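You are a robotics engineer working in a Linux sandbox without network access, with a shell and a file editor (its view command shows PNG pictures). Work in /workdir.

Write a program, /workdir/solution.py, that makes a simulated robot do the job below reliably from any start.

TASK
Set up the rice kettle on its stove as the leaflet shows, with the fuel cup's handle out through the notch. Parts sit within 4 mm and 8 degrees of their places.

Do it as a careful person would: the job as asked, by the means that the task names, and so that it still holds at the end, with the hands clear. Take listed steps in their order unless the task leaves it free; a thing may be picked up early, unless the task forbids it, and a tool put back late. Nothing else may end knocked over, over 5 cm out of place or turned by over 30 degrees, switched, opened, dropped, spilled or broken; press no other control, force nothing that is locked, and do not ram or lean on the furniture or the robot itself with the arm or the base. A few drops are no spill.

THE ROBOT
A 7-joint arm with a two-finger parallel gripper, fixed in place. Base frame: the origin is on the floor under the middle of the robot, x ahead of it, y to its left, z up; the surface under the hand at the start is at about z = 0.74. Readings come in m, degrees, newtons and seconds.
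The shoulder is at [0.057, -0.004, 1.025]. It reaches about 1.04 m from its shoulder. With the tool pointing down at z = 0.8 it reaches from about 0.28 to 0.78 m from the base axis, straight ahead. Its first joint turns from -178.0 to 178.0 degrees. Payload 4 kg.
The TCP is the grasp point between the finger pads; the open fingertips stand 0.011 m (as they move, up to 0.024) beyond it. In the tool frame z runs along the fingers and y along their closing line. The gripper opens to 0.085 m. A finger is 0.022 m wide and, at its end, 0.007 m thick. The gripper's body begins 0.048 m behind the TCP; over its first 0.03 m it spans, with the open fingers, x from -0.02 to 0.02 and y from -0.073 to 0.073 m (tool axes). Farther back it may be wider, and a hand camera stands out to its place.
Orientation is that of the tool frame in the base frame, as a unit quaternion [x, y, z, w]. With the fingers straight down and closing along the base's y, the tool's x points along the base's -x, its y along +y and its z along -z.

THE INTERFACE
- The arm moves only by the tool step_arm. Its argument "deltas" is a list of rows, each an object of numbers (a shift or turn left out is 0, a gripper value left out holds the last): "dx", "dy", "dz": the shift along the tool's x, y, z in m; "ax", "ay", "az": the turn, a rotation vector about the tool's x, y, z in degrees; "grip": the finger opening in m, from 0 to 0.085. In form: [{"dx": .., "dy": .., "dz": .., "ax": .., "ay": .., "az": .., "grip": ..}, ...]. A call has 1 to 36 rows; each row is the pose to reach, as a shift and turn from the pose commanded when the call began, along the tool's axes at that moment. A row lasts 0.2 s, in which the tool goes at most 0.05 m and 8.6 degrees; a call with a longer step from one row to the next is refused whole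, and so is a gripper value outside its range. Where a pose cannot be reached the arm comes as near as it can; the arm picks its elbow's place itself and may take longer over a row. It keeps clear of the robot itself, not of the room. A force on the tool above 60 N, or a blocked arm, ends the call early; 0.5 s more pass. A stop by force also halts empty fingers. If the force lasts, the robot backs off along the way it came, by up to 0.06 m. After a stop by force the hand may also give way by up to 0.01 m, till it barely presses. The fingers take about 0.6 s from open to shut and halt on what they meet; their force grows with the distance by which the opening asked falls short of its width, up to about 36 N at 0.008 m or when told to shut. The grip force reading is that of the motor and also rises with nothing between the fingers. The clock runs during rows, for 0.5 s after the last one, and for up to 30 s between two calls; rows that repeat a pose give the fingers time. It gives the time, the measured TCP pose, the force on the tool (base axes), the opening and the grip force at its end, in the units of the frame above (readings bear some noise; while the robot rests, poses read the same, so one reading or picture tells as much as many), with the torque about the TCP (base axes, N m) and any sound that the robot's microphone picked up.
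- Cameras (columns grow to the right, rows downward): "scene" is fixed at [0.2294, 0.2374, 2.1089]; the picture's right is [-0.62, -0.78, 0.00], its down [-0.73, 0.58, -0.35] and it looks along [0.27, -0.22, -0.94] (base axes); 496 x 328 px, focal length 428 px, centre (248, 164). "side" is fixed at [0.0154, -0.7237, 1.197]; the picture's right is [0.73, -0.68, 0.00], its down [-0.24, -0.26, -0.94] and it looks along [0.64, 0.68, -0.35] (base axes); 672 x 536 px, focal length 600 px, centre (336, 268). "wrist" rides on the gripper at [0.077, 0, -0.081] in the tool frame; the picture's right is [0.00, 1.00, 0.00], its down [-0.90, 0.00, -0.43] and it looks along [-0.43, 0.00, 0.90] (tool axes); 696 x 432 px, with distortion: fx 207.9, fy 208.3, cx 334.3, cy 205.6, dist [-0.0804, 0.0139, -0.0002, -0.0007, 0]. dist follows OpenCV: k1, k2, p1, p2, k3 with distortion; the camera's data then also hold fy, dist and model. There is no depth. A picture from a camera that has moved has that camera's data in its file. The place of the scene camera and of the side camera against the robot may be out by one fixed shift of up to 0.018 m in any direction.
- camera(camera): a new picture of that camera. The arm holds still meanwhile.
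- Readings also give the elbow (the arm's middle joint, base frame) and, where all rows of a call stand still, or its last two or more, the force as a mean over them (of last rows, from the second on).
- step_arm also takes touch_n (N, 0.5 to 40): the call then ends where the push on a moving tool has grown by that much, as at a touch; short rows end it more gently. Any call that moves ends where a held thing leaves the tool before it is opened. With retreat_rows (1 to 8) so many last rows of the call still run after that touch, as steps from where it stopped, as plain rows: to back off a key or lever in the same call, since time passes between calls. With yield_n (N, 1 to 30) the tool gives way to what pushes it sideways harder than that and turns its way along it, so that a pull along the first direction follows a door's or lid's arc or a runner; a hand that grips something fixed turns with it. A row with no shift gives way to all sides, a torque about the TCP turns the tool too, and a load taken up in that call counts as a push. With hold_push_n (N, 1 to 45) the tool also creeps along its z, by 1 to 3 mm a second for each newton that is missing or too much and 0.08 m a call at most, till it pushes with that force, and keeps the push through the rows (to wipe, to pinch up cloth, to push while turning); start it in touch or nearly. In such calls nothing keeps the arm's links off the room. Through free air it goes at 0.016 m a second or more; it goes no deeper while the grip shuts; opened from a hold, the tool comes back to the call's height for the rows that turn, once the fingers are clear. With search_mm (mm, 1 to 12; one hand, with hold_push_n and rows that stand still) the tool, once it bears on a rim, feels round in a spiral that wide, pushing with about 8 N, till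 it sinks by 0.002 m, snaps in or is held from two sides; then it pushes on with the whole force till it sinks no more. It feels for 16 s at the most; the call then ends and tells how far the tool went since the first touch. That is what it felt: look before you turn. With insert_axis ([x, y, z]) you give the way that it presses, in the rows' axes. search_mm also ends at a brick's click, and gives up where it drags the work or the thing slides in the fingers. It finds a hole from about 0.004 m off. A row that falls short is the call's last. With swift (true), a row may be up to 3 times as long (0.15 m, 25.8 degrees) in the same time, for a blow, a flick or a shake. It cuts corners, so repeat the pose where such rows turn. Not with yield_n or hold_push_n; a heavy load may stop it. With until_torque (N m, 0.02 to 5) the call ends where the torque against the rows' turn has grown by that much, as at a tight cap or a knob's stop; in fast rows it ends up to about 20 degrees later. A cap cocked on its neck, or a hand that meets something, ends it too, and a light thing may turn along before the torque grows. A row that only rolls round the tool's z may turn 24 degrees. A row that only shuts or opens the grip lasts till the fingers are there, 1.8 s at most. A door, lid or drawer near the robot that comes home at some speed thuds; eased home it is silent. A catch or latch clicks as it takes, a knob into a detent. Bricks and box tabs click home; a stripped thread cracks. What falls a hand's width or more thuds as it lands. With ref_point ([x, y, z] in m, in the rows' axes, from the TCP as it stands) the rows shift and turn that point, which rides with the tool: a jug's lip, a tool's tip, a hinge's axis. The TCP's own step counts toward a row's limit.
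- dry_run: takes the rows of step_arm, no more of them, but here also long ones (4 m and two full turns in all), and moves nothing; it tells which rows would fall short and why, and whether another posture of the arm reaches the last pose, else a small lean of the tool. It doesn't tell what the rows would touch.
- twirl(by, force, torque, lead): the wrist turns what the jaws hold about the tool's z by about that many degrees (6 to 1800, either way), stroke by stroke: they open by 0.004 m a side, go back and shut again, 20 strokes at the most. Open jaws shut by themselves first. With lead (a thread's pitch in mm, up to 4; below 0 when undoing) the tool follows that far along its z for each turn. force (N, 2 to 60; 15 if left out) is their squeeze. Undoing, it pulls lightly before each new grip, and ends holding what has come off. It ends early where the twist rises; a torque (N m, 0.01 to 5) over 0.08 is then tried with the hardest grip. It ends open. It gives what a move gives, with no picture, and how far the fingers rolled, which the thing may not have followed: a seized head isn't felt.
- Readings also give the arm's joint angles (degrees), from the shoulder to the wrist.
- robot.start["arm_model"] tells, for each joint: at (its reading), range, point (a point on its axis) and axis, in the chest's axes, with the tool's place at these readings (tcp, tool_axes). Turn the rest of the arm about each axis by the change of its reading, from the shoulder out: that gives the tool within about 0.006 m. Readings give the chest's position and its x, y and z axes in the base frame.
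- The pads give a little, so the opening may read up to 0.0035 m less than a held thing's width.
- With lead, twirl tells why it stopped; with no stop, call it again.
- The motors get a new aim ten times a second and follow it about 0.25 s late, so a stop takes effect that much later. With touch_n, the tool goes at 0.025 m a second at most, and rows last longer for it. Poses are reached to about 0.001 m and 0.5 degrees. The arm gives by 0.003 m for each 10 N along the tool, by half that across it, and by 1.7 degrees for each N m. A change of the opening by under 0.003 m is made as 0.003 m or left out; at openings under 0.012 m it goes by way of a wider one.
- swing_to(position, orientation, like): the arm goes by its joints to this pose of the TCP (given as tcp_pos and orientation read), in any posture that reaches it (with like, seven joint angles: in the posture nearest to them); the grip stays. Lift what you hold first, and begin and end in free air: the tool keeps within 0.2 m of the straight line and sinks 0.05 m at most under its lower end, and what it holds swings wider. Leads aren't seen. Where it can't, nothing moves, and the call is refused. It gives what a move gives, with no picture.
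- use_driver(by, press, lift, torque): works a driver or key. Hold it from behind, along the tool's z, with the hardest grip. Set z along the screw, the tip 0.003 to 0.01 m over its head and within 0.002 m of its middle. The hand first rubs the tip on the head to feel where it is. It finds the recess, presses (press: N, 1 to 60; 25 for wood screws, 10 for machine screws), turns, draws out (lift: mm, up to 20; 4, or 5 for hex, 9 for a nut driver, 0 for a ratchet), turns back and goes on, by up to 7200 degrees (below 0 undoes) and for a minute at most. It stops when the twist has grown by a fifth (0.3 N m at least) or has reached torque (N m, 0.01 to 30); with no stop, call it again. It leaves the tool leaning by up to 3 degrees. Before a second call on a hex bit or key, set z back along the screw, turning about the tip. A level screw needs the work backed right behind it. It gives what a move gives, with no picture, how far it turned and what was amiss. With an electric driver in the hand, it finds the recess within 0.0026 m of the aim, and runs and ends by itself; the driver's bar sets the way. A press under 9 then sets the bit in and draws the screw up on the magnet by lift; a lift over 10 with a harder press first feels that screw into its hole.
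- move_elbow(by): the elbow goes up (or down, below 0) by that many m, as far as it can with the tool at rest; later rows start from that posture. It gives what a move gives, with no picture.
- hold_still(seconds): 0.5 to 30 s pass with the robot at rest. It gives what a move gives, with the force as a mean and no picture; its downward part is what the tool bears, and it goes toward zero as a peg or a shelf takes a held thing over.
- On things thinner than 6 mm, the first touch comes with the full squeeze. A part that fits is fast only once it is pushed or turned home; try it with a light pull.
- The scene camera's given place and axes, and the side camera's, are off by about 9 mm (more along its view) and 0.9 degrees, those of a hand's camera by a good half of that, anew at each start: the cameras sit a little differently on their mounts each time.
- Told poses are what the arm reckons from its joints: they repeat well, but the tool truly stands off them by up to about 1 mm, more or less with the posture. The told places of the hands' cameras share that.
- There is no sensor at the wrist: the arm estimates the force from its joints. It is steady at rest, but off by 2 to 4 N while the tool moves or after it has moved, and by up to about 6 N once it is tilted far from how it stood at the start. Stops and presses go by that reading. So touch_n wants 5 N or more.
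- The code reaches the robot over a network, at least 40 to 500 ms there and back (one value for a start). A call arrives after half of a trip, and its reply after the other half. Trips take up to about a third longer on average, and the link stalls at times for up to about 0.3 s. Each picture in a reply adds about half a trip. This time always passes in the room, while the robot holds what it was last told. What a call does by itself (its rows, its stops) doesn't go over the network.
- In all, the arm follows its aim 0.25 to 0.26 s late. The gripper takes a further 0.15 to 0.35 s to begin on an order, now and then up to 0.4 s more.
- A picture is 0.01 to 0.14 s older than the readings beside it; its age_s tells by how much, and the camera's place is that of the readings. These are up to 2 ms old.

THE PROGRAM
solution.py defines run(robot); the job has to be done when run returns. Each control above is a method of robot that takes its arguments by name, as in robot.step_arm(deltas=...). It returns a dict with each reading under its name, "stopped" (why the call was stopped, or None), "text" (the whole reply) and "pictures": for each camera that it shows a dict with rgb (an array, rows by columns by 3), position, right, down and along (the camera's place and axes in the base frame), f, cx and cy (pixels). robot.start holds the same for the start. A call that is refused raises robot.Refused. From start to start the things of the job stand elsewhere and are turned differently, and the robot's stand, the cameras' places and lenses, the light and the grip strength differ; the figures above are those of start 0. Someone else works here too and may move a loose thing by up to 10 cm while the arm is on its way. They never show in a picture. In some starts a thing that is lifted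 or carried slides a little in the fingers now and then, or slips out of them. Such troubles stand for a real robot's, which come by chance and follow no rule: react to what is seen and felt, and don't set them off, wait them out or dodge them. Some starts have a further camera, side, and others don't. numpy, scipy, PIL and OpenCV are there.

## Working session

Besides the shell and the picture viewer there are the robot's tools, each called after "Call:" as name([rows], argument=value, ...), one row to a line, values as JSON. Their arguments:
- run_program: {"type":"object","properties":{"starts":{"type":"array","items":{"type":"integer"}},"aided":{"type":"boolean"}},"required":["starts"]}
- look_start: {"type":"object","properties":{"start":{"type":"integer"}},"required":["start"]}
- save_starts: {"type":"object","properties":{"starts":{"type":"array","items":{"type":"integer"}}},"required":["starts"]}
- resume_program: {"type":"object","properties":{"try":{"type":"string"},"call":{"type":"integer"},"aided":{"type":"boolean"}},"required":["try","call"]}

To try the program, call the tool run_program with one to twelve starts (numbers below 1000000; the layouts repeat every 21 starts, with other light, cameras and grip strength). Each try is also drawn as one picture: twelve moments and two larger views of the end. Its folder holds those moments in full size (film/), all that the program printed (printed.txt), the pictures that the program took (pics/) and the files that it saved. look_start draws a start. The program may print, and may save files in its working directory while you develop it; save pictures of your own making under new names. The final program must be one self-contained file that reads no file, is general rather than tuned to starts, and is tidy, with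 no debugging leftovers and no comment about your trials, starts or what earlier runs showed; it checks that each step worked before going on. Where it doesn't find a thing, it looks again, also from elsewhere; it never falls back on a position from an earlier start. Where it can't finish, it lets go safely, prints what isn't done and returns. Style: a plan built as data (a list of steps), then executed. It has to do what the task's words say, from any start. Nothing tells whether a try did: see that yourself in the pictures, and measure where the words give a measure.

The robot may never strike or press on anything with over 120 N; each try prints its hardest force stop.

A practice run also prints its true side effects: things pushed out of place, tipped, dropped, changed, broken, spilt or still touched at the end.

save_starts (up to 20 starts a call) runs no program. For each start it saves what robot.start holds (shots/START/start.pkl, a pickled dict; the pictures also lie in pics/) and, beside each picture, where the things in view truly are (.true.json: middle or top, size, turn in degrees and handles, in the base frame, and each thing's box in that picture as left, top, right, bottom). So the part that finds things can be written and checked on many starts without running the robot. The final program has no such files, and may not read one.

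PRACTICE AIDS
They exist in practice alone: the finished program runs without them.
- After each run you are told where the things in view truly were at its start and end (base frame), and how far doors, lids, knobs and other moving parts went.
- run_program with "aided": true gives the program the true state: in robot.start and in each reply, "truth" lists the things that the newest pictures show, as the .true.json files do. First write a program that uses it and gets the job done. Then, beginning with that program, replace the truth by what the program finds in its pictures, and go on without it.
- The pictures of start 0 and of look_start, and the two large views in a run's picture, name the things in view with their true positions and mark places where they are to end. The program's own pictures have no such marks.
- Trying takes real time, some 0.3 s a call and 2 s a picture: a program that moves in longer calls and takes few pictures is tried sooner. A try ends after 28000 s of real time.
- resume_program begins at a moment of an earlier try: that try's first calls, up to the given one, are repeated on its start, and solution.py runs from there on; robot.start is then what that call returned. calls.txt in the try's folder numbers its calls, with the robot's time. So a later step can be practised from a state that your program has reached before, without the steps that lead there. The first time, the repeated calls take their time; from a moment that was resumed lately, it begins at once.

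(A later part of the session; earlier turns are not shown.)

```bash
cd /workdir/dev && cat p3_vision.py
```

```text
# ------------------------------------------------------------------------------------------ vision

CELL = 0.0025
TABLE_GRID = np.moveaxis(np.mgrid[0.2:1.02:CELL, -0.7:0.78:CELL, 0:1], 0, -1)[:, :, 0]

# How far a pose may be from its guess: shifts along and turns about x, y and z.
AT_REST = np.array([0.01, 0.01, 0.0001, 0.05, 0.05, 10.0])
UNMOVED = np.array([0.003, 0.003, 0.0001, 0.05, 0.05, 1.0])
UNSETTLED = np.array([0.004, 0.004, 0.003, 2.5, 2.5, 4.0])
FALLEN = np.array([0.004, 0.004, 0.004, 6.0, 6.0, 6.0])
IN_HAND = np.array([0.002, 0.001, 0.002, 1.5, 2.0, 2.0])
MOUNT = np.array([0.005, 0.005, 0.008, 0.6, 0.6, 0.6])


class View:
    """A picture of the hand camera.  `mount` is the camera's true frame in its told frame."""

    def __init__(self, picture, hand, opening, mount):
        u, _, vt = np.linalg.svd(np.c_[picture["right"], picture["down"], picture["along"]])
        self.told, self.hand, self.mount = Pose(picture["position"], u @ vt), hand, mount
        self.focal = np.array([picture["f"], picture.get("fy", picture["f"])])
        self.centre = np.array([picture["cx"], picture["cy"]])
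        self.distortion = picture.get("dist", np.zeros(5))
        self.rgb = cv2.GaussianBlur(np.asarray(picture["rgb"], np.float32), (0, 0), 0.7)
        self.free = self._free_of_fingers(opening)
        self.tints = self._tints()
        self.masks = self._masks()
        gx, gy = (cv2.Sobel(self.rgb, cv2.CV_32F, *order, scale=1 / 8) for order in ((1, 0), (0, 1)))
        level = cv2.blur(self.rgb.mean(2), (5, 5))[..., None] + 60
        self.slopes = np.dstack([(gx * gx).sum(2), (gx * gy).sum(2), (gy * gy).sum(2)]) / level ** 2

    @property
    def camera(self):
        return self.told @ self.mount

    def project(self, points):
        local = self.camera.inverse(points)
        depth = np.maximum(local[..., 2], 1e-3)
        x, y = local[..., 0] / depth, local[..., 1] / depth
        k1, k2, p1, p2, k3 = self.distortion
        r2 = x * x + y * y
        gain = 1 + r2 * (k1 + r2 * (k2 + r2 * k3))
        bent = np.stack([x * gain + 2 * p1 * x * y + p2 * (r2 + 2 * x * x),
                         y * gain + 2 * p2 * x * y + p1 * (r2 + 2 * y * y)], -1)
        return np.clip(bent * self.focal + self.centre, -5000, 5000)

    def _free_of_fingers(self, opening):
        free = np.zeros(self.rgb.shape[:2], np.uint8)
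        free[2:-2, 2:-2] = 1
        for box in finger_boxes(opening):
            pixels = self.project(self.hand(box.skin(0.03)))
            cv2.fillConvexPoly(free, cv2.convexHull(pixels.round().astype(np.int32)), 0)
        return cv2.erode(free, np.ones((9, 9), np.uint8)).astype(np.float32)

    def _tints(self):
        red, green, blue = np.moveaxis(np.log(self.rgb + 8), -1, 0)
        tints = np.dstack([red - green, blue - green, green])
        table = (TABLE_GRID[::5, ::5] + TABLE_Z * UP).reshape(-1, 3)
        table = table[(table[:, 0] < 0.8) & (np.abs(table[:, 1]) < 0.55)]
        samples = self.sample(tints, self.project(table[self.sees(table, {})]))
        return tints - np.median(samples[samples[:, 1] <= np.percentile(samples[:, 1], 80)], axis=0)

    def _masks(self):
        """From 0 to 1, where the picture is blue, is red, and is darker than its surroundings."""
        redness, light = self.tints[..., 0], self.tints[..., 2]
        masks = {"blue": cv2.erode((-redness - 0.15) / 0.2, np.ones((3, 3))), "red": (redness - 0.05) / 0.12,
                 "dark": cv2.GaussianBlur(light, (0, 0), 14) - light + 0.35}
        return {name: np.clip(mask, 0, 1) * self.free for name, mask in masks.items()}

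    @staticmethod
    def sample(image, pixels):
        flat = pixels.astype(np.float32).reshape(-1, 2)
        rows = np.pad(flat, ((0, 256 - len(flat) % 256), (0, 0))).reshape(-1, 256, 2)
        values = cv2.remap(image, rows, None, cv2.INTER_LINEAR).reshape(-1, *image.shape[2:])
        return values[:len(flat)].reshape(pixels.shape[:-1] + image.shape[2:])

    def likeness(self, colour, pixels):
        mean, spread = COLOURS[colour]
        return np.exp(-0.5 * (((self.sample(self.tints, pixels) - mean) / spread) ** 2).sum(-1))

    def sees(self, points, scene, own=None):
        """Which points are in the picture, and hidden neither by the fingers nor by a part of the scene."""
        seen = self.sample(self.free, self.project(points)) > 0.99
        for part, pose in scene.items():
            local, eye = pose.inverse(points), pose.inverse(self.camera.p)
            for solid in part.solids:
                seen &= ~solid.blocks(local, eye, -0.0008 if part is own else 0.0003)
        return seen

    def normals(self, points, tangents):
        pixels = self.project(points)
        along = self.project(points + 0.001 * tangents) - pixels
        return pixels, along[..., ::-1] * [1, -1] / (norm(along)[..., None] + 1e-9)

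    def edginess(self, pixels, normals):
        """From 0 to 1, how clearly the picture has an edge across each normal."""
        xx, xy, yy = np.moveaxis(self.sample(self.slopes, pixels), -1, 0)
        nx, ny = np.moveaxis(normals, -1, 0)
        across = np.maximum(xx * nx * nx + 2 * xy * nx * ny + yy * ny * ny, 0)
        slope = np.sqrt(across)
        return slope / (slope + 0.015) * (across / (xx + yy + 4e-5)) ** 3

    def match(self, part, pose, scene, reach):
        """Pairs the part's visible edge points with the picture's edges up to `reach` pixels away."""
        points = pose(part.points)
        seen = self.sees(points, {**scene, part: pose}, own=part)
        pixels, normals = self.normals(points[seen], part.tangents[seen] @ pose.R.T)
        offsets = np.arange(-reach - 1, reach + 1.01, 0.25)
        profiles = sum(self.sample(self.rgb, (pixels + side * normals[:, ::-1] * [1, -1])[:, None]
                                   + offsets[:, None] * normals[:, None]) for side in (-1, 0, 1)) / 3
        steps, offsets = norm(profiles[:, 6:] - profiles[:, :-6]), offsets[3:-3]
        before, here, after, offsets = steps[:, :-2], steps[:, 1:-1], steps[:, 2:], offsets[1:-1]
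        peaks = here * (here >= before) * (here >= after) * np.exp(-0.5 * (offsets / reach) ** 2)
        best = np.arange(len(pixels)), peaks.argmax(1)
        fine = (before - after)[best] / np.minimum((before - 2 * here + after)[best], -1e-6) / 8
        found = pixels + (offsets[best[1]] + np.clip(fine, -0.25, 0.25))[:, None] * normals
        weights = (peaks[best] > 0) * self.edginess(found, normals)
        return Match(self, part.points[seen], found, normals, weights)


@dataclass
class Match:
    view: View
    points: np.ndarray
    found: np.ndarray
    normals: np.ndarray
    weights: np.ndarray

    def misses(self, pose):
        return ((self.view.project(pose(self.points)) - self.found) * self.normals).sum(1)

    def support(self, pose):
        return (self.weights * np.exp(-0.5 * self.misses(pose) ** 2)).sum()


def solve(misses, weights, step, spread, tolerance):
    """Robust least squares on pixel misses, for a step that is expected within about `spread` of zero."""
    for _ in range(3):
        errors = misses(step)
        slopes = np.array([misses(step + nudge) - errors for nudge in np.diag(spread / 100)]).T * 100
        weighted = slopes.T * weights / (1 + (errors / tolerance) ** 2) / 4
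        step = step - spread * np.linalg.solve(weighted @ slopes + np.eye(len(step)), weighted @ errors + step / spread)
    return step


@dataclass
class Sighting:
    pose: Pose
    quality: float  # from 0 to 1, how well the edges agree with the pictures
    shown: float    # the share of the part's edges that was in sight

    @property
    def sure(self):
        return self.quality > 0.35 and self.shown > 0.12


def without(scene, *parts):
    return {part: pose for part, pose in scene.items() if part not in parts}


def clearance(points, scene):
    return min((part.distance(pose.inverse(points)).min() for part, pose in scene.items()), default=1.0)


def has_room(part, pose, scene):
    """Whether the part, at this pose, keeps out of the table and of the other parts."""
    skin = pose(part.skin)
    gaps = np.min([skin[:, 2] - TABLE_Z] + [other.distance(at.inverse(skin)) for other, at in scene.items()], axis=0)
    return (gaps < -0.0025).mean() < 0.015


def on_table(part, pose):
    return pose + (TABLE_Z - pose(part.skin)[:, 2].min()) * UP


def judge(views, part, pose, scene):
    matches = [view.match(part, pose, scene, 1.5) for view in views]
    count = sum(len(match.points) for match in matches)
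    return Sighting(pose, sum(match.support(pose) for match in matches) / max(count, 1),
                    count / len(part.points) / len(views))


def colour_match(view, part, pose, scene):
    """From 0 to 1, how well the faces of an upright part have their colours."""
    likeness = []
    for colour, inner, outer, z in part.faces:
        points = pose(np.vstack([circle(r, z)[:, :3] for r in np.linspace(inner, outer, 4)]))
        seen = view.sees(points, without(scene, part))
        if seen.sum() > 5:
            likeness.append(view.likeness(colour, view.project(points[seen])).mean())
    return min(1.0, np.mean(likeness) / 0.4) if likeness else 1.0


def fit_group(views, group, scene, spread, pivot):
    """Settles the edges of a rigid group of parts on the pictures', moving the group in the frame `pivot`."""
    def posed(step):
        motion = pivot @ Pose.of_step(step) @ pivot.inverse
        return {part: motion @ pose for part, pose in group.items()}

    def misses(step):
        poses = posed(step)
        return np.concatenate([match.misses(poses[part]) for part, match in matches])

    step = np.zeros(6)
    for reach in (3, 2, 1.5):
        now = {**scene, **posed(step)}
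        matches = [(part, view.match(part, now[part], now, reach)) for part, view in product(group, views)]
        step = solve(misses, np.concatenate([match.weights for _, match in matches]), step, spread, reach / 3)
    return posed(step)


def fit(views, part, guess, scene, spread, pivot=None):
    return judge(views, part, fit_group(views, {part: guess}, scene, spread, pivot or guess)[part], scene)


def turned(pose, pivot, turns):
    """The pose turned about a point of its own, by each of the rotation vectors."""
    return [pose @ Pose(pivot, rot(turn)) @ Pose(-pivot) for turn in turns]


def tilted(pose, pivot, tilts, ways=range(0, 360, 45)):
    return turned(pose, pivot, [tilt * heading(way) for tilt, way in product(tilts, ways)])


def overlay(view, part, pose, shifts, scene):
    """How well the part's edges lie on the picture's and its blanks do not, for each of the shifts."""
    points, tangents = pose(part.traces[:, :3]), part.traces[:, 3:] @ pose.R.T
    seen = view.sees(points, {**scene, part: pose}, own=part)
    pixels, normals = view.normals(points[seen] + shifts[:, None], tangents[seen])
    return (view.edginess(pixels, normals) - 0.25) @ np.where(np.flatnonzero(seen) < len(part.points), 1.0, -1.0)


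def paint_overlay(view, part, pose, shifts, scene):
    """How much of their own colour the part's surfaces cover, less what else they cover, for each of the shifts."""
    scores = 0.0
    for colour, paint in PAINT[part].items():
        points = pose(paint[:, :3])
        rays = view.camera.p - points
        sizes = (rays * (paint[:, 3:] @ pose.R.T)).sum(1) / norm(rays)
        seen = (sizes > 0) & view.sees(points, scene)
        scores += (2 * view.sample(view.masks[colour], view.project(points[seen] + shifts[:, None])) - 1) @ sizes[seen]
    return scores


def full_overlay(view, part, pose, shifts, scene):
    return paint_overlay(view, part, pose, shifts, scene) + 2 * overlay(view, part, pose, shifts, scene)


def ranked_overlays(views, part, poses, shifts, scene, handicap=0.0, measure=overlay):
    """Each of the poses at its best shift, the best overlay first."""
    scores = np.array([sum(measure(view, part, pose, shifts, scene) for view in views) for pose in poses])
    scores *= 1 - handicap
    return [poses[row] + shifts[scores[row].argmax()] for row in np.argsort(-scores.max(1), kind="stable")]


def best_overlay(views, part, poses, shifts, scene, handicap=0.0):
    return ranked_overlays(views, part, poses, shifts, scene, handicap)[0]


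def best_upright(views, part, guess, scene, reach):
    """The best overlay within `reach` of the guess, turned any way about the part's own axis."""
    pose = best_overlay(views, part, [guess], grid(reach, 0.00125), scene)
    if not part.period:
        return pose
    turns = [pose @ Pose(R=rot(yaw * UP)) for yaw in np.arange(0, part.period, 2.5)]
    return best_overlay(views, part, turns, grid(0.001, 0.001), scene)


def find_near(view, part, guess, scene, reach=0.01):
    return fit([view], part, best_upright([view], part, guess, scene, reach), scene, AT_REST)


def find_in_hand(view, part, expected):
    """Looks for a held part that may have slid or swung between the pads."""
    pads = view.hand @ Pose((0, 0, 0.015))
    first = fit([view], part, expected, {}, IN_HAND, pads)
    swings = np.arange(-15, 16, 1.5) if part is CUP else np.arange(-4, 5, 2)
    slides = np.arange(-0.002, 0.0221, 0.001)
    poses = [pads @ Pose(R=rot((0, swing, 0))) @ pads.inverse @ expected for swing in swings]
    handicap = np.abs(swings)[:, None] / 100 + np.abs(slides) * 8
    slid = best_overlay([view], part, poses, -slides[:, None] * UP, {}, handicap)
    second = fit([view], part, slid, {}, IN_HAND, pads)
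    return second if second.quality > first.quality + 0.05 else first


def find_seated(views, part, seated, scene):
    """Looks for a part near its seated pose; it counts as hung up on one side only where that fits clearly better."""
    level = fit(views, part, best_upright(views, part, seated, scene, 0.00625), scene, AT_REST / 3)
    poses = tilted(seated, np.zeros(3), (3.5, 7, 11))
    poses = [pose + np.sin(np.radians(pose.tilt)) * part.radius * UP for pose in poses]
    guesses = [level.pose, best_overlay(views, part, poses, grid(0.006, 0.0015), scene)]
    askew = max((fit(views, part, guess, scene, UNSETTLED) for guess in guesses), key=lambda seen: seen.quality)
    return askew if askew.quality > level.quality + 0.07 else level


def likely_places(view, part, foot, count=4):
    """Where on a level at height `foot` the part's rims and colours show best."""
    ticks = np.arange(-33, 34) * CELL
    across, along = np.meshgrid(ticks, ticks)
    radii, angles = np.hypot(along, across), 2 * np.arctan2(across, along)

    def gather(image, band, factor=1.0):
        return cv2.filter2D(image.astype(np.float32), -1, (band * factor / band.sum()).astype(np.float32))

    rims, colours = [], []
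    for radius, z in part.rims:
        pixels = view.project(TABLE_GRID + (foot + z) * UP)
        flat = view.sample(view.rgb, pixels)
        gx, gy = np.gradient(flat / (flat.mean(2, keepdims=True) + 60) ** 0.5, axis=(0, 1))
        cos, sin, size = (gx * gx - gy * gy).sum(2), 2 * (gx * gy).sum(2), np.sqrt((gx * gx + gy * gy).sum(2))
        gain = view.sample(view.free, pixels) / (size + 0.5) / (size + 1e-6)
        band = np.exp(-0.5 * ((radii - radius) / CELL * 1.5) ** 2)
        rims.append(gather(cos * gain, band, np.cos(angles)) + gather(sin * gain, band, np.sin(angles)))
    for colour, inner, outer, z in part.faces:
        pixels = view.project(TABLE_GRID + (foot + z) * UP)
        likeness = view.likeness(colour, pixels) * view.sample(view.free, pixels)
        colours.append(gather(likeness, (radii >= inner) & (radii <= outer)))
    score = np.maximum(np.mean(rims, axis=0), 0) * np.mean(colours, axis=0)
    peaks = np.argwhere((score == cv2.dilate(score, np.ones((9, 9)))) & (score > 0.04))
    peaks = peaks[np.argsort(-score[tuple(peaks.T)])]
    return [TABLE_GRID[tuple(peak)] + foot * UP for peak in peaks[:count]]


def find_fallen(views, part, around, scene):
    """Sightings of a part that has fallen from `around` and may lie on other parts, level or leaning."""
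    places = [place for foot in np.arange(TABLE_Z, around[2] + 0.005, 0.008)
              for place in likely_places(views[1], part, foot, 3) if norm((place - around)[:2]) < 0.13]
    shifts = grid(0.002, 0.002)
    places.sort(key=lambda place: -sum(overlay(view, part, Pose(place), shifts, scene) for view in views).max())
    pivot = np.mean([z for _, z in part.rims]) * UP
    for place in places[:5]:
        upright = best_upright(views, part, Pose(place), scene, 0.0025)
        poses = [upright] + tilted(upright, pivot, range(7, 43, 7), range(0, 360, 30))
        for pose in ranked_overlays(views, part, poses, grid(0.005, 0.0025, (-0.004, 0.0, 0.004)), scene)[:3]:
            for _ in range(2):
                pose = fit(views, part, pose, scene, FALLEN).pose
            if has_room(part, pose, scene):
                yield judge(views, part, pose, scene)


def find_spot(views, colour, places, scene):
    """The place that best shows a spot of the colour in the pictures in which no other part is in line, or None."""
    wooden = {part: scene[part] for part in (STEAMER, LID) if part in scene and colour == "red"}
    votes = np.zeros(len(places))
    for view in views:
        seen = view.sees(places, scene) & view.sees(2 * places - view.camera.p, wooden)
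        spot, surround = (cv2.GaussianBlur(view.masks[colour], (0, 0), blur) for blur in (6, 24))
        votes += seen * (view.sample(spot - surround, view.project(places)) - 0.25)
    return places[votes.argmax()] if votes.max() > 0.2 else None


def find_tumbled_fuel(views, middle, scene):
    """The pose of the fuel block near `middle`, whichever way up it lies; on the table, if that fits."""
    def score(pose):
        return sum(full_overlay(view, FUEL, pose, np.zeros((1, 3)), scene) for view in views)

    ranked = partial(ranked_overlays, views, FUEL, scene=scene, measure=full_overlay)
    start, cube = Pose(middle - FUEL_MIDDLE), grid(2, 1, range(-2, 3))
    ends = tilted(start, FUEL_MIDDLE, (0, 180), [0])
    poses = ranked(ends + tilted(start, FUEL_MIDDLE, range(30, 180, 30), range(0, 360, 30)), 0.005 * cube)
    poses = ranked(poses[:30], 0.002 * cube)[:6]
    for angle, step in ((15, 0.0015), (8, 0.001), (4, 0.0005)):
        poses = [ranked([pose] + tilted(pose, FUEL_MIDDLE, [angle]), step * cube)[0] for pose in poses]
    loose = fit(views, FUEL, ranked(poses, 0.0005 * cube)[0], scene, FALLEN / 2).pose

    poses = [on_table(FUEL, pose) for pose in ends + tilted(start, FUEL_MIDDLE, [90], range(0, 360, 6))]
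    pose = ranked(ranked(poses, grid(0.012, 0.003))[:20], grid(0.003, 0.00075))[0]
    resting = fit(views, FUEL, pose, scene, AT_REST / 3, Pose(pose(FUEL_MIDDLE))).pose
    return resting if clearance(resting(FUEL.skin), scene) > -0.003 and score(resting) > 0.8 * score(loose) else loose


def find_tumbled_cup(views, handle, scene):
    """The fuel cup with its handle near `handle`: first the way to the bowl, then the roll about that line."""
    def refined(poses, measure, *stages):
        ranked = partial(ranked_overlays, views, TUMBLED_CUP, scene=scene, measure=measure)
        for angle, step in stages:
            poses = [max(pose, on_table(CUP, pose), key=lambda option: option.p[2]) for pose in poses]
            poses = [ranked(turned(pose, HANDLE_MIDDLE, angle * nudges), step * cube)[0] for pose in poses]
        return ranked(poses, np.zeros((1, 3)))

    cube, nudges = grid(1, 1, range(-1, 2)), np.vstack([np.zeros(3), np.diag([2.5, 1, 1]), -np.diag([2.5, 1, 1])])
    poses = [Pose(handle, rot(yaw * UP) @ rot((0, pitch, 0))) @ Pose(-HANDLE_MIDDLE)
             for yaw, pitch in product(range(0, 360, 12), range(24, -90, -12))]
    pose = refined(refined(poses, paint_overlay)[:3], paint_overlay, (6, 0.003), (4, 0.003))[0]
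    poses = turned(pose, HANDLE_MIDDLE, [(angle, 0, 0) for angle in range(0, 360, 30)])
    poses = refined(poses, paint_overlay, (6, 0.003), (5, 0.002), (3, 0.002))
    for stages in (((3, 0.001), (2, 0.001)), ((3, 0.001), (1, 0.0005))):
        poses = [fit(views, TUMBLED_CUP, pose, scene, FALLEN).pose for pose in refined(poses, full_overlay, *stages)[:6]]
    return judge(views, TUMBLED_CUP, refined(poses, full_overlay)[0], scene)


def find_leaflet(view):
    """The middle of the leaflet's lower edge, with x pointing to the front, and how clearly it shows."""
    yaws, along = np.arange(150, 210, 0.5), np.linspace(-0.2, 0.2, 21)
    pixels = view.project(TABLE_GRID + TABLE_Z * UP)
    paper, table = (cv2.blur(view.likeness(colour, pixels) * view.sample(view.free, pixels), (3, 3))
                    for colour in ("paper", "table"))
    edge = np.roll(paper, -2, 0) * np.roll(table, 3, 0)
    middles = TABLE_GRID[:, ::4].reshape(-1, 3)
    middles = middles[(middles[:, 0] > 0.7) & (np.abs(middles[:, 1]) < 0.35)]
    scores = []
    for yaw in yaws:
        cells = (middles[:, None] + along[:, None] * heading(yaw + 90) - TABLE_GRID[0, 0]) / CELL
        scores.append(view.sample(edge.astype(np.float32), cells[..., 1::-1]).mean(1))
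    yaw, middle = np.unravel_index(np.argmax(scores), (len(yaws), len(middles)))
    return np.max(scores), Pose.upright(middles[middle] + TABLE_Z * UP, yaws[yaw])


def calibrate(views, mount, slab):
    """Corrects the camera's mount until the slab stands at one place in all the views; returns its sighting."""
    def apply(step):
        corrected = Pose.of_step(step[:6])
        mount.p, mount.R = corrected.p, corrected.R
        return slab + step[6:]

    def settle(depth):
        """The fit that begins with the camera this far along its view; it only finds edges that are near."""
        def misses(step):
            pose = apply(step)
            return np.concatenate([match.misses(pose) for match in matches])

        step = np.r_[0.0, 0.0, depth, np.zeros(6)]
        poses = [find_near(view, SLAB, apply(step), {}, 0.02).pose for view in views]
        for reach, tolerance in ((3, 30), (3, 1), (2, 0.7), (1.5, 0.5), (1.5, 0.5)):
            matches = [view.match(SLAB, pose, {}, reach) for view, pose in zip(views, poses)]
            weights = np.concatenate([match.weights for match in matches])
            step = solve(misses, weights, step, np.r_[MOUNT, 0.01, 0.01, 0.0005], tolerance)
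            poses = [apply(step)] * len(views)
        return step

    steps = [settle(depth) for depth in np.linspace(-0.018, 0.018, 7)]
    return judge(views, SLAB, apply(max(steps, key=lambda step: judge(views, SLAB, apply(step), {}).quality)), {})
```

```bash
cd /workdir/dev && cat p4_arm.py
```

```text
# ------------------------------------------------------------------------------------------ the arm

BASE_AXIS = np.array([0.06, 0.0, 0.0])
SHOULDER = np.array([0.06, 0.0, 1.025])
WRIST = np.array([0.0, 0.0, -0.31])  # the wrist's centre in the tool frame
NEAREST, FARTHEST = 0.265, 0.722     # of the wrist from the shoulder
FINGERS_DOWN = np.diag([-1.0, 1.0, -1.0])


class Setback(Exception):
    """A step did not go as planned."""


def hand_pose(p, yaw, lean=(0.0, 0.0, 0.0)):
    """Fingers down and the camera looking along `yaw`, then leaned by a level rotation vector."""
    return Pose(p, rot(lean) @ rot(yaw * UP) @ FINGERS_DOWN)


def yaw_and_lean(hand):
    axis = np.cross(-UP, hand.R[:, 2])
    lean = axis / max(norm(axis), 1e-9) * np.degrees(np.arctan2(norm(axis), -hand.R[2, 2]))
    return Pose(R=rot(-lean) @ hand.R @ FINGERS_DOWN).yaw, lean


def azimuth(p):
    return bearing(p - BASE_AXIS)


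def roll(hand):
    """About the angle at which the last joint stands for this pose; its range ends near 180 either way."""
    return wrap(yaw_and_lean(hand)[0] - azimuth(hand(WRIST)) - 180)


def in_reach(hand):
    return NEAREST <= norm(hand(WRIST) - SHOULDER) <= FARTHEST


def into_reach(hand):
    """The pose, shifted level toward or away from the base until the arm reaches it."""
    wrist = hand(WRIST) - SHOULDER
    level = norm(wrist[:2])
    wanted = np.clip(level, NEAREST, np.sqrt(FARTHEST ** 2 - wrist[2] ** 2))
    return hand + heading(bearing(wrist)) * (wanted - level)


def at_height(pose, z):
    return pose + (z - pose.p[2]) * UP


def between(start, goal, count):
    """Evenly spaced poses on the short way from start to goal, the goal last."""
    turn = rotvec(goal.R @ start.R.T)
    return [Pose(start.p + share * (goal.p - start.p), rot(share * turn) @ start.R)
            for share in np.arange(1, count + 1) / count]


def separation(first, second):
    """The distance and the angle between two poses."""
    return norm(first.p - second.p), norm(rotvec(first.R.T @ second.R))


class Arm:
    def __init__(self, robot):
        self.robot, self.state, self.mount = robot, robot.start, Pose()
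        self.aim = self.pose  # an estimate of the commanded pose, from which rows are counted

    @property
    def pose(self):
        return Pose(self.state["tcp_pos"], Rotation.from_quat(self.state["orientation"]).as_matrix())

    @property
    def opening(self):
        return self.state["width"]

    @property
    def flipped(self):
        """Whether the shoulder or the wrist is turned about, so that a joint is near the end of its range."""
        joints = self.state["joint angles"]
        return abs(joints[0] - azimuth(self.pose(WRIST))) > 90 or abs(wrap(joints[6] - roll(self.pose))) > 100

    def call(self, control, **arguments):
        try:
            return getattr(self.robot, control)(**arguments)
        except self.robot.Refused as refusal:
            raise Setback(f"the robot refused a call ({refusal})") from refusal

    def look(self):
        return View(self.call("camera", camera="wrist")["pictures"]["wrist"], self.pose, self.opening, self.mount)

    def path(self, start, goal, pace=0.04, turn=8.0):
        """Eased poses from start to goal that turn the way the last joint's range allows."""
        (yaw0, lean0), (yaw1, lean1) = yaw_and_lean(start), yaw_and_lean(goal)
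        now = self.state["joint angles"][6]
        swing = roll(goal) - now - wrap(roll(start) - now) + azimuth(goal(WRIST)) - azimuth(start(WRIST))
        swing += wrap(yaw1 - yaw0 - swing)
        count = 3 + int(max(norm(goal.p - start.p) / pace, (abs(swing) + norm(lean1 - lean0)) / turn))
        shares = np.cumsum([min(1.0, 0.4 * (row + 1), 0.4 * (count - row)) for row in range(count)])
        return [hand_pose(start.p + share * (goal.p - start.p), yaw0 + share * swing, lean0 + share * (lean1 - lean0))
                for share in shares / shares[-1]]

    def follow(self, poses, opening=None, **options):
        """Runs through the poses; False where the arm was stopped on the way."""
        steps = [self.aim]
        for pose in poses:
            shift, turn = separation(steps[-1], pose)
            steps += between(steps[-1], pose, 1 + int(max(shift / 0.046, turn / 8.2)))
        for first in range(1, len(steps), 35):
            batch, rows, start = steps[first:first + 35], [], self.aim
            for step in (start.inverse @ pose for pose in batch):
                row = dict(zip(("dx", "dy", "dz", "ax", "ay", "az"), map(float, np.r_[step.p, rotvec(step.R)])))
                rows.append(row if opening is None else {**row, "grip": float(opening)})
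            self.state = self.call("step_arm", deltas=rows + rows[-1:], **options)
            self.aim = self.pose if self.state["stopped"] else batch[-1]
            if self.state["stopped"]:
                return False
        fine = separation(self.aim, self.pose)[0] < 0.002 and separation(steps[0], self.pose)[0] < 0.03
        self.aim = between(self.aim, self.pose, 2)[0] if fine else self.pose
        return True

    def move(self, poses, opening=None):
        if not self.follow(poses, opening):
            raise Setback(f"the arm was stopped: {self.state['stopped']}")
        shift, turn = separation(self.pose, poses[-1])
        if shift > 0.005 or turn > 2.5:
            raise Setback("the arm did not reach its pose")

    def feel_toward(self, goal, pace, force):
        """Goes straight for the goal until the tool meets something; True if it did."""
        return not self.follow(between(self.aim, goal, 1 + int(norm(goal.p - self.aim.p) / pace)), touch_n=force)

    def grip(self, opening):
        self.state = self.call("step_arm", deltas=[{"grip": float(np.clip(opening, 0.0, 0.085))}])

    def raise_elbow(self):
        if abs(self.state["joint angles"][2]) > 20:
            self.state = self.call("move_elbow", by=0.4)
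            self.aim = self.pose

    def swing(self, hand):
        """Goes by the joints to the pose, in the posture with the elbow up and the shoulder and wrist straight."""
        orientation = Rotation.from_matrix(hand.R).as_quat().tolist()
        posture = [float(azimuth(hand(WRIST))), 20.0, 0.0, 80.0, 0.0, 80.0, float(roll(hand))]
        self.state = self.call("swing_to", position=hand.p.tolist(), orientation=orientation, like=posture)
        self.aim = self.pose


# ------------------------------------------------------------------------------------------ grips

@dataclass
class Grip:
    """A way to take a part, in the part's frame."""
    hand: Pose
    width: float
    opening: float
    back: np.ndarray  # from there to where the fingers are clear of the part
    canted: bool = False


@dataclass
class Pinch:
    """A place to grip a part, in the part's frame."""
    point: np.ndarray  # between the fingertips
    yaw: float
    width: float
    room: float = 0.022   # by how much the jaws open beyond the width
    floor: float = 0.003  # no corner of a finger goes lower

    def grip(self, part, lean=0.0, cant=0.0, room=None):
        """The grip with the hand leaned about the closing line and canted about the line across it."""
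        opening = self.width + (room or self.room)
        R = hand_pose(self.point, self.yaw).R @ rot((0, lean, 0)) @ rot((cant, 0, 0))
        corner = 0.011 * abs(R[2, 0]) + (opening / 2 + 0.007) * abs(R[2, 1])
        tips = np.r_[self.point[:2], max(self.point[2], self.floor + corner)] + R[:, 2] * [1, 1, 0] * 0.006
        back = (part.height - self.point[2] + 0.012) * UP
        return Grip(Pose(tips - R[:, 2] * fingertip(self.width), R), self.width, opening, back, bool(cant))


def round_pinches(radius, z, width, angles=range(0, 360, 15), sides=(90, -90), **more):
    return [Pinch(radius * heading(angle) + z * UP, angle + side, width, **more) for angle in angles for side in sides]


# Grips with which a part can be set in its place.
PINCHES = {
    STOVE: round_pinches(0.0535, 0.05, 0.008, np.arange(45, 316, 22.5)),  # on the 16 flats of its wall
    CUP: [Pinch(np.array([0.0775, 0, 0.009]), 0, 0.014)],
    FUEL: round_pinches(0, 0.0225, 0.036, sides=[0]),
    RING: round_pinches(0.0528, 0.005, 0.017),
    KETTLE: round_pinches(0.044, 0.044, 0.005, floor=0.036),
    STEAMER: round_pinches(0, 0.012, 0.016, sides=[0], floor=0.006),
    LID: round_pinches(0, 0.022, 0.048, (90, 270), [0], floor=0.021),
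}

# Further grips that only serve to shift a part on the table.
SHIFTING_PINCHES = {
    CUP: [Pinch(np.array([0.0775, 0, 0.009]), 180, 0.014)]
    + round_pinches(0, 0.006, 0.048, [a + b for a in (0, 180) for b in range(-45, 46, 15)], [0], room=0.018),
    FUEL: round_pinches(0, 0.008, 0.036, sides=[0]),
    LID: round_pinches(0.018, 0.022, 0.012, (0, 180), room=0.012, floor=0.0205),
}


@lru_cache(maxsize=None)
def shifting_grips(part):
    """(handicap, grip) pairs that lift an upright part; the lid can also be straddled with a canted hand."""
    leans = [0, 10, -10, 17, -17, 24, -24, 30, -30, 36, -36]
    cants = [0, 8, -8, 16, -16, 22, -22] if part is LID else [0]
    return [(abs(lean) / 10 + abs(cant) / 3, pinch.grip(part, lean, cant))
            for lean, cant, pinch in product(leans, cants, SHIFTING_PINCHES.get(part, []) + PINCHES[part])
            if not (cant and pinch.width > 0.02)]


LEANS = range(-40, 51)  # about the closing line, at which the hand still clears the table

# The turns of the hand with which a tumbled part can be set down.
SETTING_TURNS = {
    FUEL: np.array([(0, lean, 0) for lean in LEANS]),
    CUP: np.array([tilt * heading(way) for tilt, way in product(range(0, 41, 4), range(0, 360, 15))]),
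}


def resting_attitude(part, grasp):
    """The most upright way to set down a part with this pose in the hand; the fuel block has to lie flat."""
    turns = SETTING_TURNS[part]
    attitudes = FINGERS_DOWN @ rot(turns) @ grasp.R
    tilts = np.degrees(np.arccos(np.clip(attitudes[:, 2, 2], -1, 1)))
    return attitudes[np.argmin(tilts / 90 + (part is FUEL) * np.abs(wrap(tilts, 90)) / 12 + norm(turns) / 200)]


def resting_tilt(part, hand, width):
    """The tilt at which a part can be set down from this grip; infinite where the hand would touch the table first."""
    rest = Pose(R=resting_attitude(part, hand.inverse))
    return rest.tilt if rest(hand(hand_points(width)))[:, 2].min() > rest(part.skin)[:, 2].min() + 0.0025 else np.inf


def fuel_grips(pose):
    """(handicap, grip) pairs on the side or the ends of the fuel block at any pose."""
    axis = pose.R[:, 2]
    across = [heading(yaw) - (heading(yaw) @ axis) * axis for yaw in range(0, 360, 15)]
    lines = [(line / norm(line), 0.036) for line in across if norm(line) > 0.95] + [(axis, 0.03), (-axis, 0.03)]
    for (closing, width), lean in product(lines, LEANS[::10]):
        if abs(closing[2]) > 0.27:
            continue
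        back = (UP - closing[2] * closing) / np.sqrt(1 - closing[2] ** 2)
        R = np.c_[np.cross(back, closing), closing, -back] @ rot((0, lean, 0))
        highs, depths = ((0.0, 0.006, 0.0125), (0.005, 0.002)) if width > 0.03 else ((0.0,), (0.005, 0.0, -0.006))
        for high, depth, aside, room in product(highs, depths, (0.0, 0.008, -0.008), (0.022, 0.008)):
            tips = pose(FUEL_MIDDLE + high * np.sign(axis[2]) * UP) + R @ (aside, 0, depth)
            hand = pose.inverse @ Pose(tips - R[:, 2] * fingertip(width), R)
            handicap = abs(lean) / 30 + 60 * (high + abs(aside)) + 120 * (0.005 - depth) + 30 * (0.022 - room)
            yield handicap, Grip(hand, width, width + room, 0.04 * back @ pose.R)


def handle_grips(pose):
    """(handicap, grip) pairs on the handle of the fuel cup at any pose."""
    for side, yaw, lean in product(range(0, 360, 90), (0, 180), range(-90, 91, 10)):
        R = rot((side, 0, 0)) @ hand_pose(HANDLE_MIDDLE, yaw).R @ rot((0, lean, 0))
        slant = 180 - Pose(R=pose.R @ R).tilt
        for out, depth in product((0.0, 0.008), (0.011, 0.006)) if slant < 45 else ():
            hand = Pose(HANDLE_MIDDLE + (out, 0, 0) + R[:, 2] * (depth - fingertip(0.014)), R)
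            yield slant / 20 + 60 * (out + 0.011 - depth), Grip(hand, 0.014, 0.036, -0.04 * R[:, 2])


def righting_grips(part, pose):
    """(handicap, grip) pairs for a tumbled part; the nearer upright one can set it down, the better."""
    return [(handicap + resting_tilt(part, grip.hand, grip.width) / 15, grip)
            for handicap, grip in (fuel_grips if part is FUEL else handle_grips)(pose)]


@lru_cache(maxsize=None)
def hand_skin(millimetres):
    return np.vstack([box.skin(0.012) for box in finger_boxes(millimetres / 1000) + WRIST_BOXES])


def hand_points(opening):
    return hand_skin(round(opening * 1000))


def headroom(points, scene, margin):
    """How far the points have to be raised to pass over all the parts of the scene."""
    rise = [TABLE_Z + margin - points[:, 2].min()]
    for part, pose in scene.items():
        skin = pose(part.skin)
        low, high = skin.min(0), skin.max(0)
        over = norm(points[:, :2] - (low + high)[:2] / 2) < norm(skin[:, :2] - (low + high)[:2] / 2).max() + margin
        if over.any():
            rise.append(high[2] + margin - points[over, 2].min())
    return max(rise)
```

```bash
cd /workdir/dev && sed -n 1,330p p5_job.py
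```

```text
# ------------------------------------------------------------------------------------------ the job

@dataclass
class Step:
    """Set `part` on `base`."""
    part: Part
    base: Part
    level: float  # of its foot above the slab's foot
    hover: float  # how far above that it is lined up
    play: float   # how far it may be set off the base's axis, toward the slab's

    @property
    def rise(self):
        """The way above the seat that the hand has to go straight up and down."""
        return max(self.hover + 0.01, 0.04)


PLAN = [
    Step(STOVE, SLAB, level=0.012, hover=0.02, play=0.0),
    Step(CUP, STOVE, level=0.02, hover=0.085, play=0.0005),
    Step(FUEL, CUP, level=0.028, hover=0.028, play=0.001),
    Step(RING, STOVE, level=0.084, hover=0.021, play=0.0),
    Step(KETTLE, RING, level=0.072, hover=0.043, play=0.002),
    Step(STEAMER, KETTLE, level=0.106, hover=0.051, play=0.0006),
    Step(LID, KETTLE, level=0.138, hover=0.019, play=0.0006),
]

# The leaning leaflet and the goods behind it, in the frame of the leaflet's lower edge.
BACKDROP = [Box((-0.3, -0.4 * z), (-0.22, 0.22), (0, z + 0.04)) for z in np.arange(0, 0.25, 0.04)]
BACKDROP += [Box((-0.3, -0.07), (-0.8, 0.8), (0, 0.22))]

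SURVEY = [(0.5, -0.36), (0.5, -0.1), (0.52, 0.16), (0.48, 0.44)]
SURVEY_Z = 1.06
LOOK_HEIGHT = 0.07
CARRY_HEIGHT = 0.025
MOST_ACTIONS = 70
MOST_REPEATS = 5  # of one and the same setback


@dataclass
class Held:
    part: Part
    pose: Pose  # in the tool frame
    width: float


class Job:
    def __init__(self, robot):
        self.arm = Arm(robot)
        self.scene = {}      # the pose of each part that has been found and is not in the hand
        self.stack = []      # the parts that have been seen in their places
        self.doubt = False   # whether something may have changed on the slab since it was last inspected
        self.fallen = None   # a part that has slipped, and may lie any way
        self.leaflet = None
        self.held = None

    # -------------------------------------------------------------------------------------- looking

    def detect(self, views, part):
        """The best sighting of an upright part on the table, or None."""
        others, best = without(self.scene, part), (0.0, None)
        for view in views:
            for place in likely_places(view, part, TABLE_Z):
                if self.is_open_table(place, part.radius, others):
                    seen = find_near(view, part, Pose(place), others, 0.005)
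                    seen.quality *= colour_match(view, part, seen.pose, others)
                    rank = seen.quality * min(seen.shown, 0.5) / (0.3 + norm(place - view.camera.p))
                    if seen.sure and rank > best[0]:
                        best = rank, seen
        return best[1]

    def follow_moved(self, view):
        """Follows the loose parts that the picture shows to have been moved; True if there are any."""
        in_hand = {self.held.part: view.hand @ self.held.pose} if self.held else {}
        moved = False
        for part, pose in without(self.scene, self.fallen).items():
            if self.piled(part) or pose.tilt > 1 or norm(pose.p - view.camera.p) > 0.45:
                continue
            scene = {**self.scene, **in_hand}
            there = judge([view], part, best_overlay([view], part, [pose], grid(0.004, 0.001), scene), scene)
            found = self.detect([view], part) if there.shown > 0.25 and there.quality < 0.22 else None
            if found and found.quality > 0.45 and 0.004 < norm(found.pose.p - pose.p) < 0.12:
                self.scene[part], moved = found.pose, True
        return moved

    def look(self):
        view = self.arm.look()
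        self.follow_moved(view)
        return view

    def is_open_table(self, place, radius, scene):
        apart = all(norm((pose.p - place)[:2]) > 0.75 * (part.radius + radius) for part, pose in scene.items())
        return apart and self.backdrop_gap(place[None]) > 0.5 * radius

    def backdrop_gap(self, points):
        if self.leaflet is None:
            return 1.0
        local = self.leaflet.inverse(points)
        return min(box.distance(local).min() for box in BACKDROP)

    def survey(self, shift=0.0):
        """Pictures of the whole table from above."""
        hand = self.arm.pose
        stops = SURVEY if hand.p[1] < 0 else SURVEY[::-1]
        yaw = 90 if (roll(hand) < 0) != bool(shift) else 270
        views = []
        for x, y in stops:
            self.travel(into_reach(hand_pose((x + shift, y + shift, SURVEY_Z), yaw)), 0.085)
            views.append(self.arm.look())
        return views

    def take_stock(self):
        """Finds the leaflet and the slab, calibrates the camera on the slab, and finds the other parts."""
        for shift in (0.0, 0.06, -0.06):
            views = self.survey(shift)
            clearness, self.leaflet = max((find_leaflet(view) for view in views), key=lambda found: found[0])
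            slab = self.detect(views, SLAB) if clearness > 0.15 else None
            if slab and self.calibrate_on(slab.pose):
                for part in PARTS[1:]:
                    self.note(part, self.detect(views, part))
                self.stack = [SLAB]
                return
        raise Setback("the leaflet or the slab was not found")

    def calibrate_on(self, slab):
        views, out = [], azimuth(slab.p)
        stances = [(-120, 0.0, 0.17, 0), (-40, 0.1, 0.2, 12), (40, -0.1, 0.2, 20), (120, 0.0, 0.17, 0)]
        for turn, aside, height, lean in stances[::1 if roll(self.arm.pose) < 0 else -1]:
            place = slab.p + aside * heading(out + 90) - 0.003 * lean * heading(out) + height * UP
            self.travel(into_reach(hand_pose(place, out + 180 + turn, lean * heading(out - 90))))
            views.append(self.arm.look())
        seen = calibrate(views, self.arm.mount, slab)
        self.scene[SLAB] = seen.pose
        return seen.quality > 0.6 and all(judge([view], SLAB, seen.pose, {}).sure for view in views)

    def note(self, part, sighting):
        if sighting:
            self.scene[part] = sighting.pose
        else:
            self.scene.pop(part, None)

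    def search(self, part):
        """Looks the table over, from other places each time, until the part is found."""
        for shift in (0.0, 0.06, -0.06):
            views = self.survey(shift)
            self.scene = {other: pose for other, pose in without(self.scene, part).items() if self.piled(other)}
            for other in PARTS:
                if other not in self.scene:
                    self.note(other, self.detect(views, other))
            if part in self.scene:
                return
        raise Setback(f"the {part.name} was not found")

    def piled(self, part):
        """Whether the part lies on the slab, in its place or not."""
        return part in self.scene and norm((self.scene[part].p - self.scene[SLAB].p)[:2]) < 0.03

    def look_down_on(self, place, top):
        """A picture with the camera straight over the place."""
        out = azimuth(place)
        hand = into_reach(hand_pose(np.r_[(place - 0.06 * heading(out))[:2], top + 0.09], out + 180))
        self.travel(into_reach(hand + max(0.0, headroom(hand(self.body(0.085)), self.scene, 0.015)) * UP), 0.085)
        return self.look()

    def look_across(self, place, top, offsets):
        """Pictures from points on a line across the place, the first on the side where the hand is."""
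        aside = heading(azimuth(place) + 90)
        aside *= np.copysign(1, aside @ (self.arm.pose.p - place))
        return [self.look_down_on(place + offset * aside, top) for offset in offsets]

    def locate(self, part):
        """Measures a loose part from above, following it if it has been moved."""
        for _ in range(5):
            if part not in self.scene:
                self.search(part)
            before = self.scene[part]
            view = self.look_down_on(before.p, before.p[2] + part.height)
            seen = find_near(view, part, before, self.scene)
            self.note(part, seen if seen.sure and seen.quality > 0.45 else self.detect([view], part))
            if part in self.scene and norm((self.scene[part].p - before.p)[:2]) < 0.015:
                return
        raise Setback(f"the {part.name} could not be measured")

    def trace(self, part):
        """Finds a part that has fallen, on the table or on other parts."""
        for _ in range(4):
            before, others = self.scene[part], without(self.scene, part)
            near = [pose.p[2] + other.height for other, pose in others.items() if norm((pose.p - before.p)[:2]) < 0.08]
            top = max(near + [TABLE_Z + part.height]) + 0.01
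            views = self.look_across(before.p, top, (0.08, 0.0, -0.15))
            pose = None if part is FUEL else self.sight_fallen(views, part)
            if pose is None and part in (FUEL, CUP):
                pose = self.sight_tumbled(views, part, top)
            if pose is None:
                try:
                    self.search(part)
                finally:
                    self.scene.setdefault(part, before)
                continue
            self.scene[part] = pose
            if norm((pose.p - before.p)[:2]) < 0.04:
                return
        raise Setback(f"the fallen {part.name} could not be measured")

    def sight_fallen(self, views, part):
        """A fallen part counts as leaning or as lying on others only where that fits clearly better."""
        others, flat = without(self.scene, part), self.detect(views, part)
        options = [(judge(views, part, flat.pose, others), 0.07)] if flat else []
        options += [(seen, 0.0) for seen in find_fallen(views, part, self.scene[part].p, others)]
        rated = [(seen.quality * colour_match(views[1], part, seen.pose, others) + bonus, seen.pose)
                 for seen, bonus in options if seen.sure]
        quality, pose = max(rated, key=lambda option: option[0], default=(0.0, None))
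        return pose if quality > 0.42 else None

    def sight_tumbled(self, views, part, top):
        """The pose of the fuel block or the cup, whichever way up it lies, or None."""
        others, heights = without(self.scene, part), np.arange(TABLE_Z + 0.007, top + 0.05, 0.005)
        places = self.scene[part].p * [1, 1, 0] + grid(0.15, 0.005, heights)
        spot = find_spot(views, "blue" if part is FUEL else "red", places, others)
        if spot is None or self.backdrop_gap(spot[None]) < 0.005:
            return None
        if part is FUEL:
            return find_tumbled_fuel(views, spot, others)
        seen = find_tumbled_cup(views, spot, others)
        return seen.pose if seen.quality > 0.2 else None

    def refresh(self, view, part):
        """Measures a loose part afresh; False if it is not where it was."""
        guess = best_overlay([view], part, [self.scene[part]], grid(0.003, 0.001), self.scene)
        seen = fit([view], part, guess, self.scene, UNMOVED, Pose(guess.p))
        if seen.sure:
            self.scene[part] = seen.pose
        return seen.sure

    def refresh_stack(self, views, further):
        """Measures the stack afresh as one body, with `further` hiding some of it; False if it is not where it was."""
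        group, scene = {part: self.scene[part] for part in self.stack}, {**self.scene, **further}
        if sum(view.sees(pose(part.points), scene, part).sum() for view in views for part, pose in group.items()) < 30:
            return True
        shifts = grid(0.004, 0.001)
        scores = sum(overlay(view, part, pose, shifts, scene) for view in views for part, pose in group.items())
        group = {part: pose + shifts[scores.argmax()] for part, pose in group.items()}
        group = fit_group(views, group, scene, UNMOVED, group[SLAB])
        matches = [(pose, view.match(part, pose, {**scene, **group}, 1.5))
                   for view in views for part, pose in group.items()]
        if sum(match.support(pose) for pose, match in matches) < 0.3 * sum(len(match.points) for _, match in matches):
            return False
        self.move_pile(group[SLAB] @ self.scene[SLAB].inverse)
        return True

    def move_pile(self, motion):
        self.scene.update({part: motion @ pose for part, pose in self.scene.items() if self.piled(part)})

    def trace_stack(self):
        """Finds the stack again by its highest part, after it has been pushed aside."""
        part = max(self.stack, key=lambda part: self.scene[part].p[2] + part.height)
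        before = self.scene[part]
        for aside in (0.0, 0.08, -0.08):
            view = self.look_down_on(before.p + (0, aside, 0), before.p[2] + part.height + 0.06)
            for place in likely_places(view, part, before.p[2]):
                seen = find_near(view, part, Pose(place, before.R), {}, 0.005)
                if seen.sure and norm(place - before.p) < 0.13:
                    turn = wrap(seen.pose.yaw - before.yaw, part.period) if part.period else 0.0
                    return self.move_pile(Pose.upright(seen.pose.p, turn) @ Pose(-before.p))
        raise Setback("the stack was not found")

    def measure_held(self, view):
        """Measures the part in the hand, unless the fingers hide nearly all of it."""
        held = self.held
        seen = find_in_hand(view, held.part, view.hand @ held.pose)
        if seen.quality < 0.32:
            raise Setback(f"the {held.part.name} is not seen in the hand")
        if seen.sure and (seen.shown > 0.3 or not held.part.period):
            held.pose = view.hand.inverse @ seen.pose
        return seen

    def inspect(self):
        """Measures the parts on the slab from two places; up to the first that is out of place they are the stack."""
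        place = self.scene[SLAB].p
        top = max(pose.p[2] + part.height for part, pose in self.scene.items() if self.piled(part))
        views = self.look_across(place, top, (0.08, 0.0))
        if not self.refresh_stack(views, {}):
            return self.trace_stack()
        pile = [step for step in PLAN if self.piled(step.part)]
        for step in pile:
            part, known = step.part, judge(views, step.part, self.scene[step.part], self.scene)
            seated = Pose.upright(np.r_[known.pose.p[:2], self.scene[SLAB].p[2] + step.level], known.pose.yaw)
            seen = find_seated(views, part, seated, self.scene)
            new = step is pile[-1] and part not in self.stack
            if seen.sure and (new or seen.shown > 0.3) and seen.quality > known.quality + (-0.05 if new else 0.05):
                self.scene[part] = seen.pose
            elif new and not known.sure:
                self.fallen = part
                raise Setback(f"the {part.name} is not where it was left")
        self.stack, self.doubt = [SLAB] + [step.part for step in takewhile(self.sits, PLAN)], False

    def sits(self, step):
        part = step.part
        if not self.piled(part):
            return False
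        pose, goal = self.scene[part], self.goal(step)
        middle = pose(part.height / 2 * UP)
        off = max(norm((middle - self.scene[base].p)[:2]) for base in (step.base, SLAB))
        turn = wrap(pose.yaw - goal.yaw, part.period) if part.period else 0.0
        return off < 0.003 and abs(pose.p[2] - goal.p[2]) < 0.0025 and pose.tilt < 3 and abs(turn) < 5

    # -------------------------------------------------------------------------------------- moving

    def body(self, opening=None):
        """Points on the hand and on what it holds, in the tool frame."""
        points = hand_points(max(self.arm.opening, opening or 0.0))
        return np.vstack([points, self.held.pose(self.held.part.skin)]) if self.held else points

    def safe_height(self, hand, body):
        """The least height of the hand at which it passes over everything; a held part is kept low."""
        points = hand(body)
        if self.held:
            return hand.p[2] + headroom(points, self.scene, CARRY_HEIGHT)
        return hand.p[2] + max(headroom(points, self.scene, 0.015), TABLE_Z + 0.11 - points[:, 2].min())

    def mend_posture(self):
        arm = self.arm
        if arm.flipped:
            out = azimuth(arm.aim.p)
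            hand = hand_pose(BASE_AXIS + 0.42 * heading(out) + (SURVEY_Z + 0.04) * UP, out + 180)
            arm.follow([into_reach(at_height(arm.aim, hand.p[2]))])
            arm.follow(arm.path(arm.aim, hand))
            arm.raise_elbow()
            arm.swing(hand)
```

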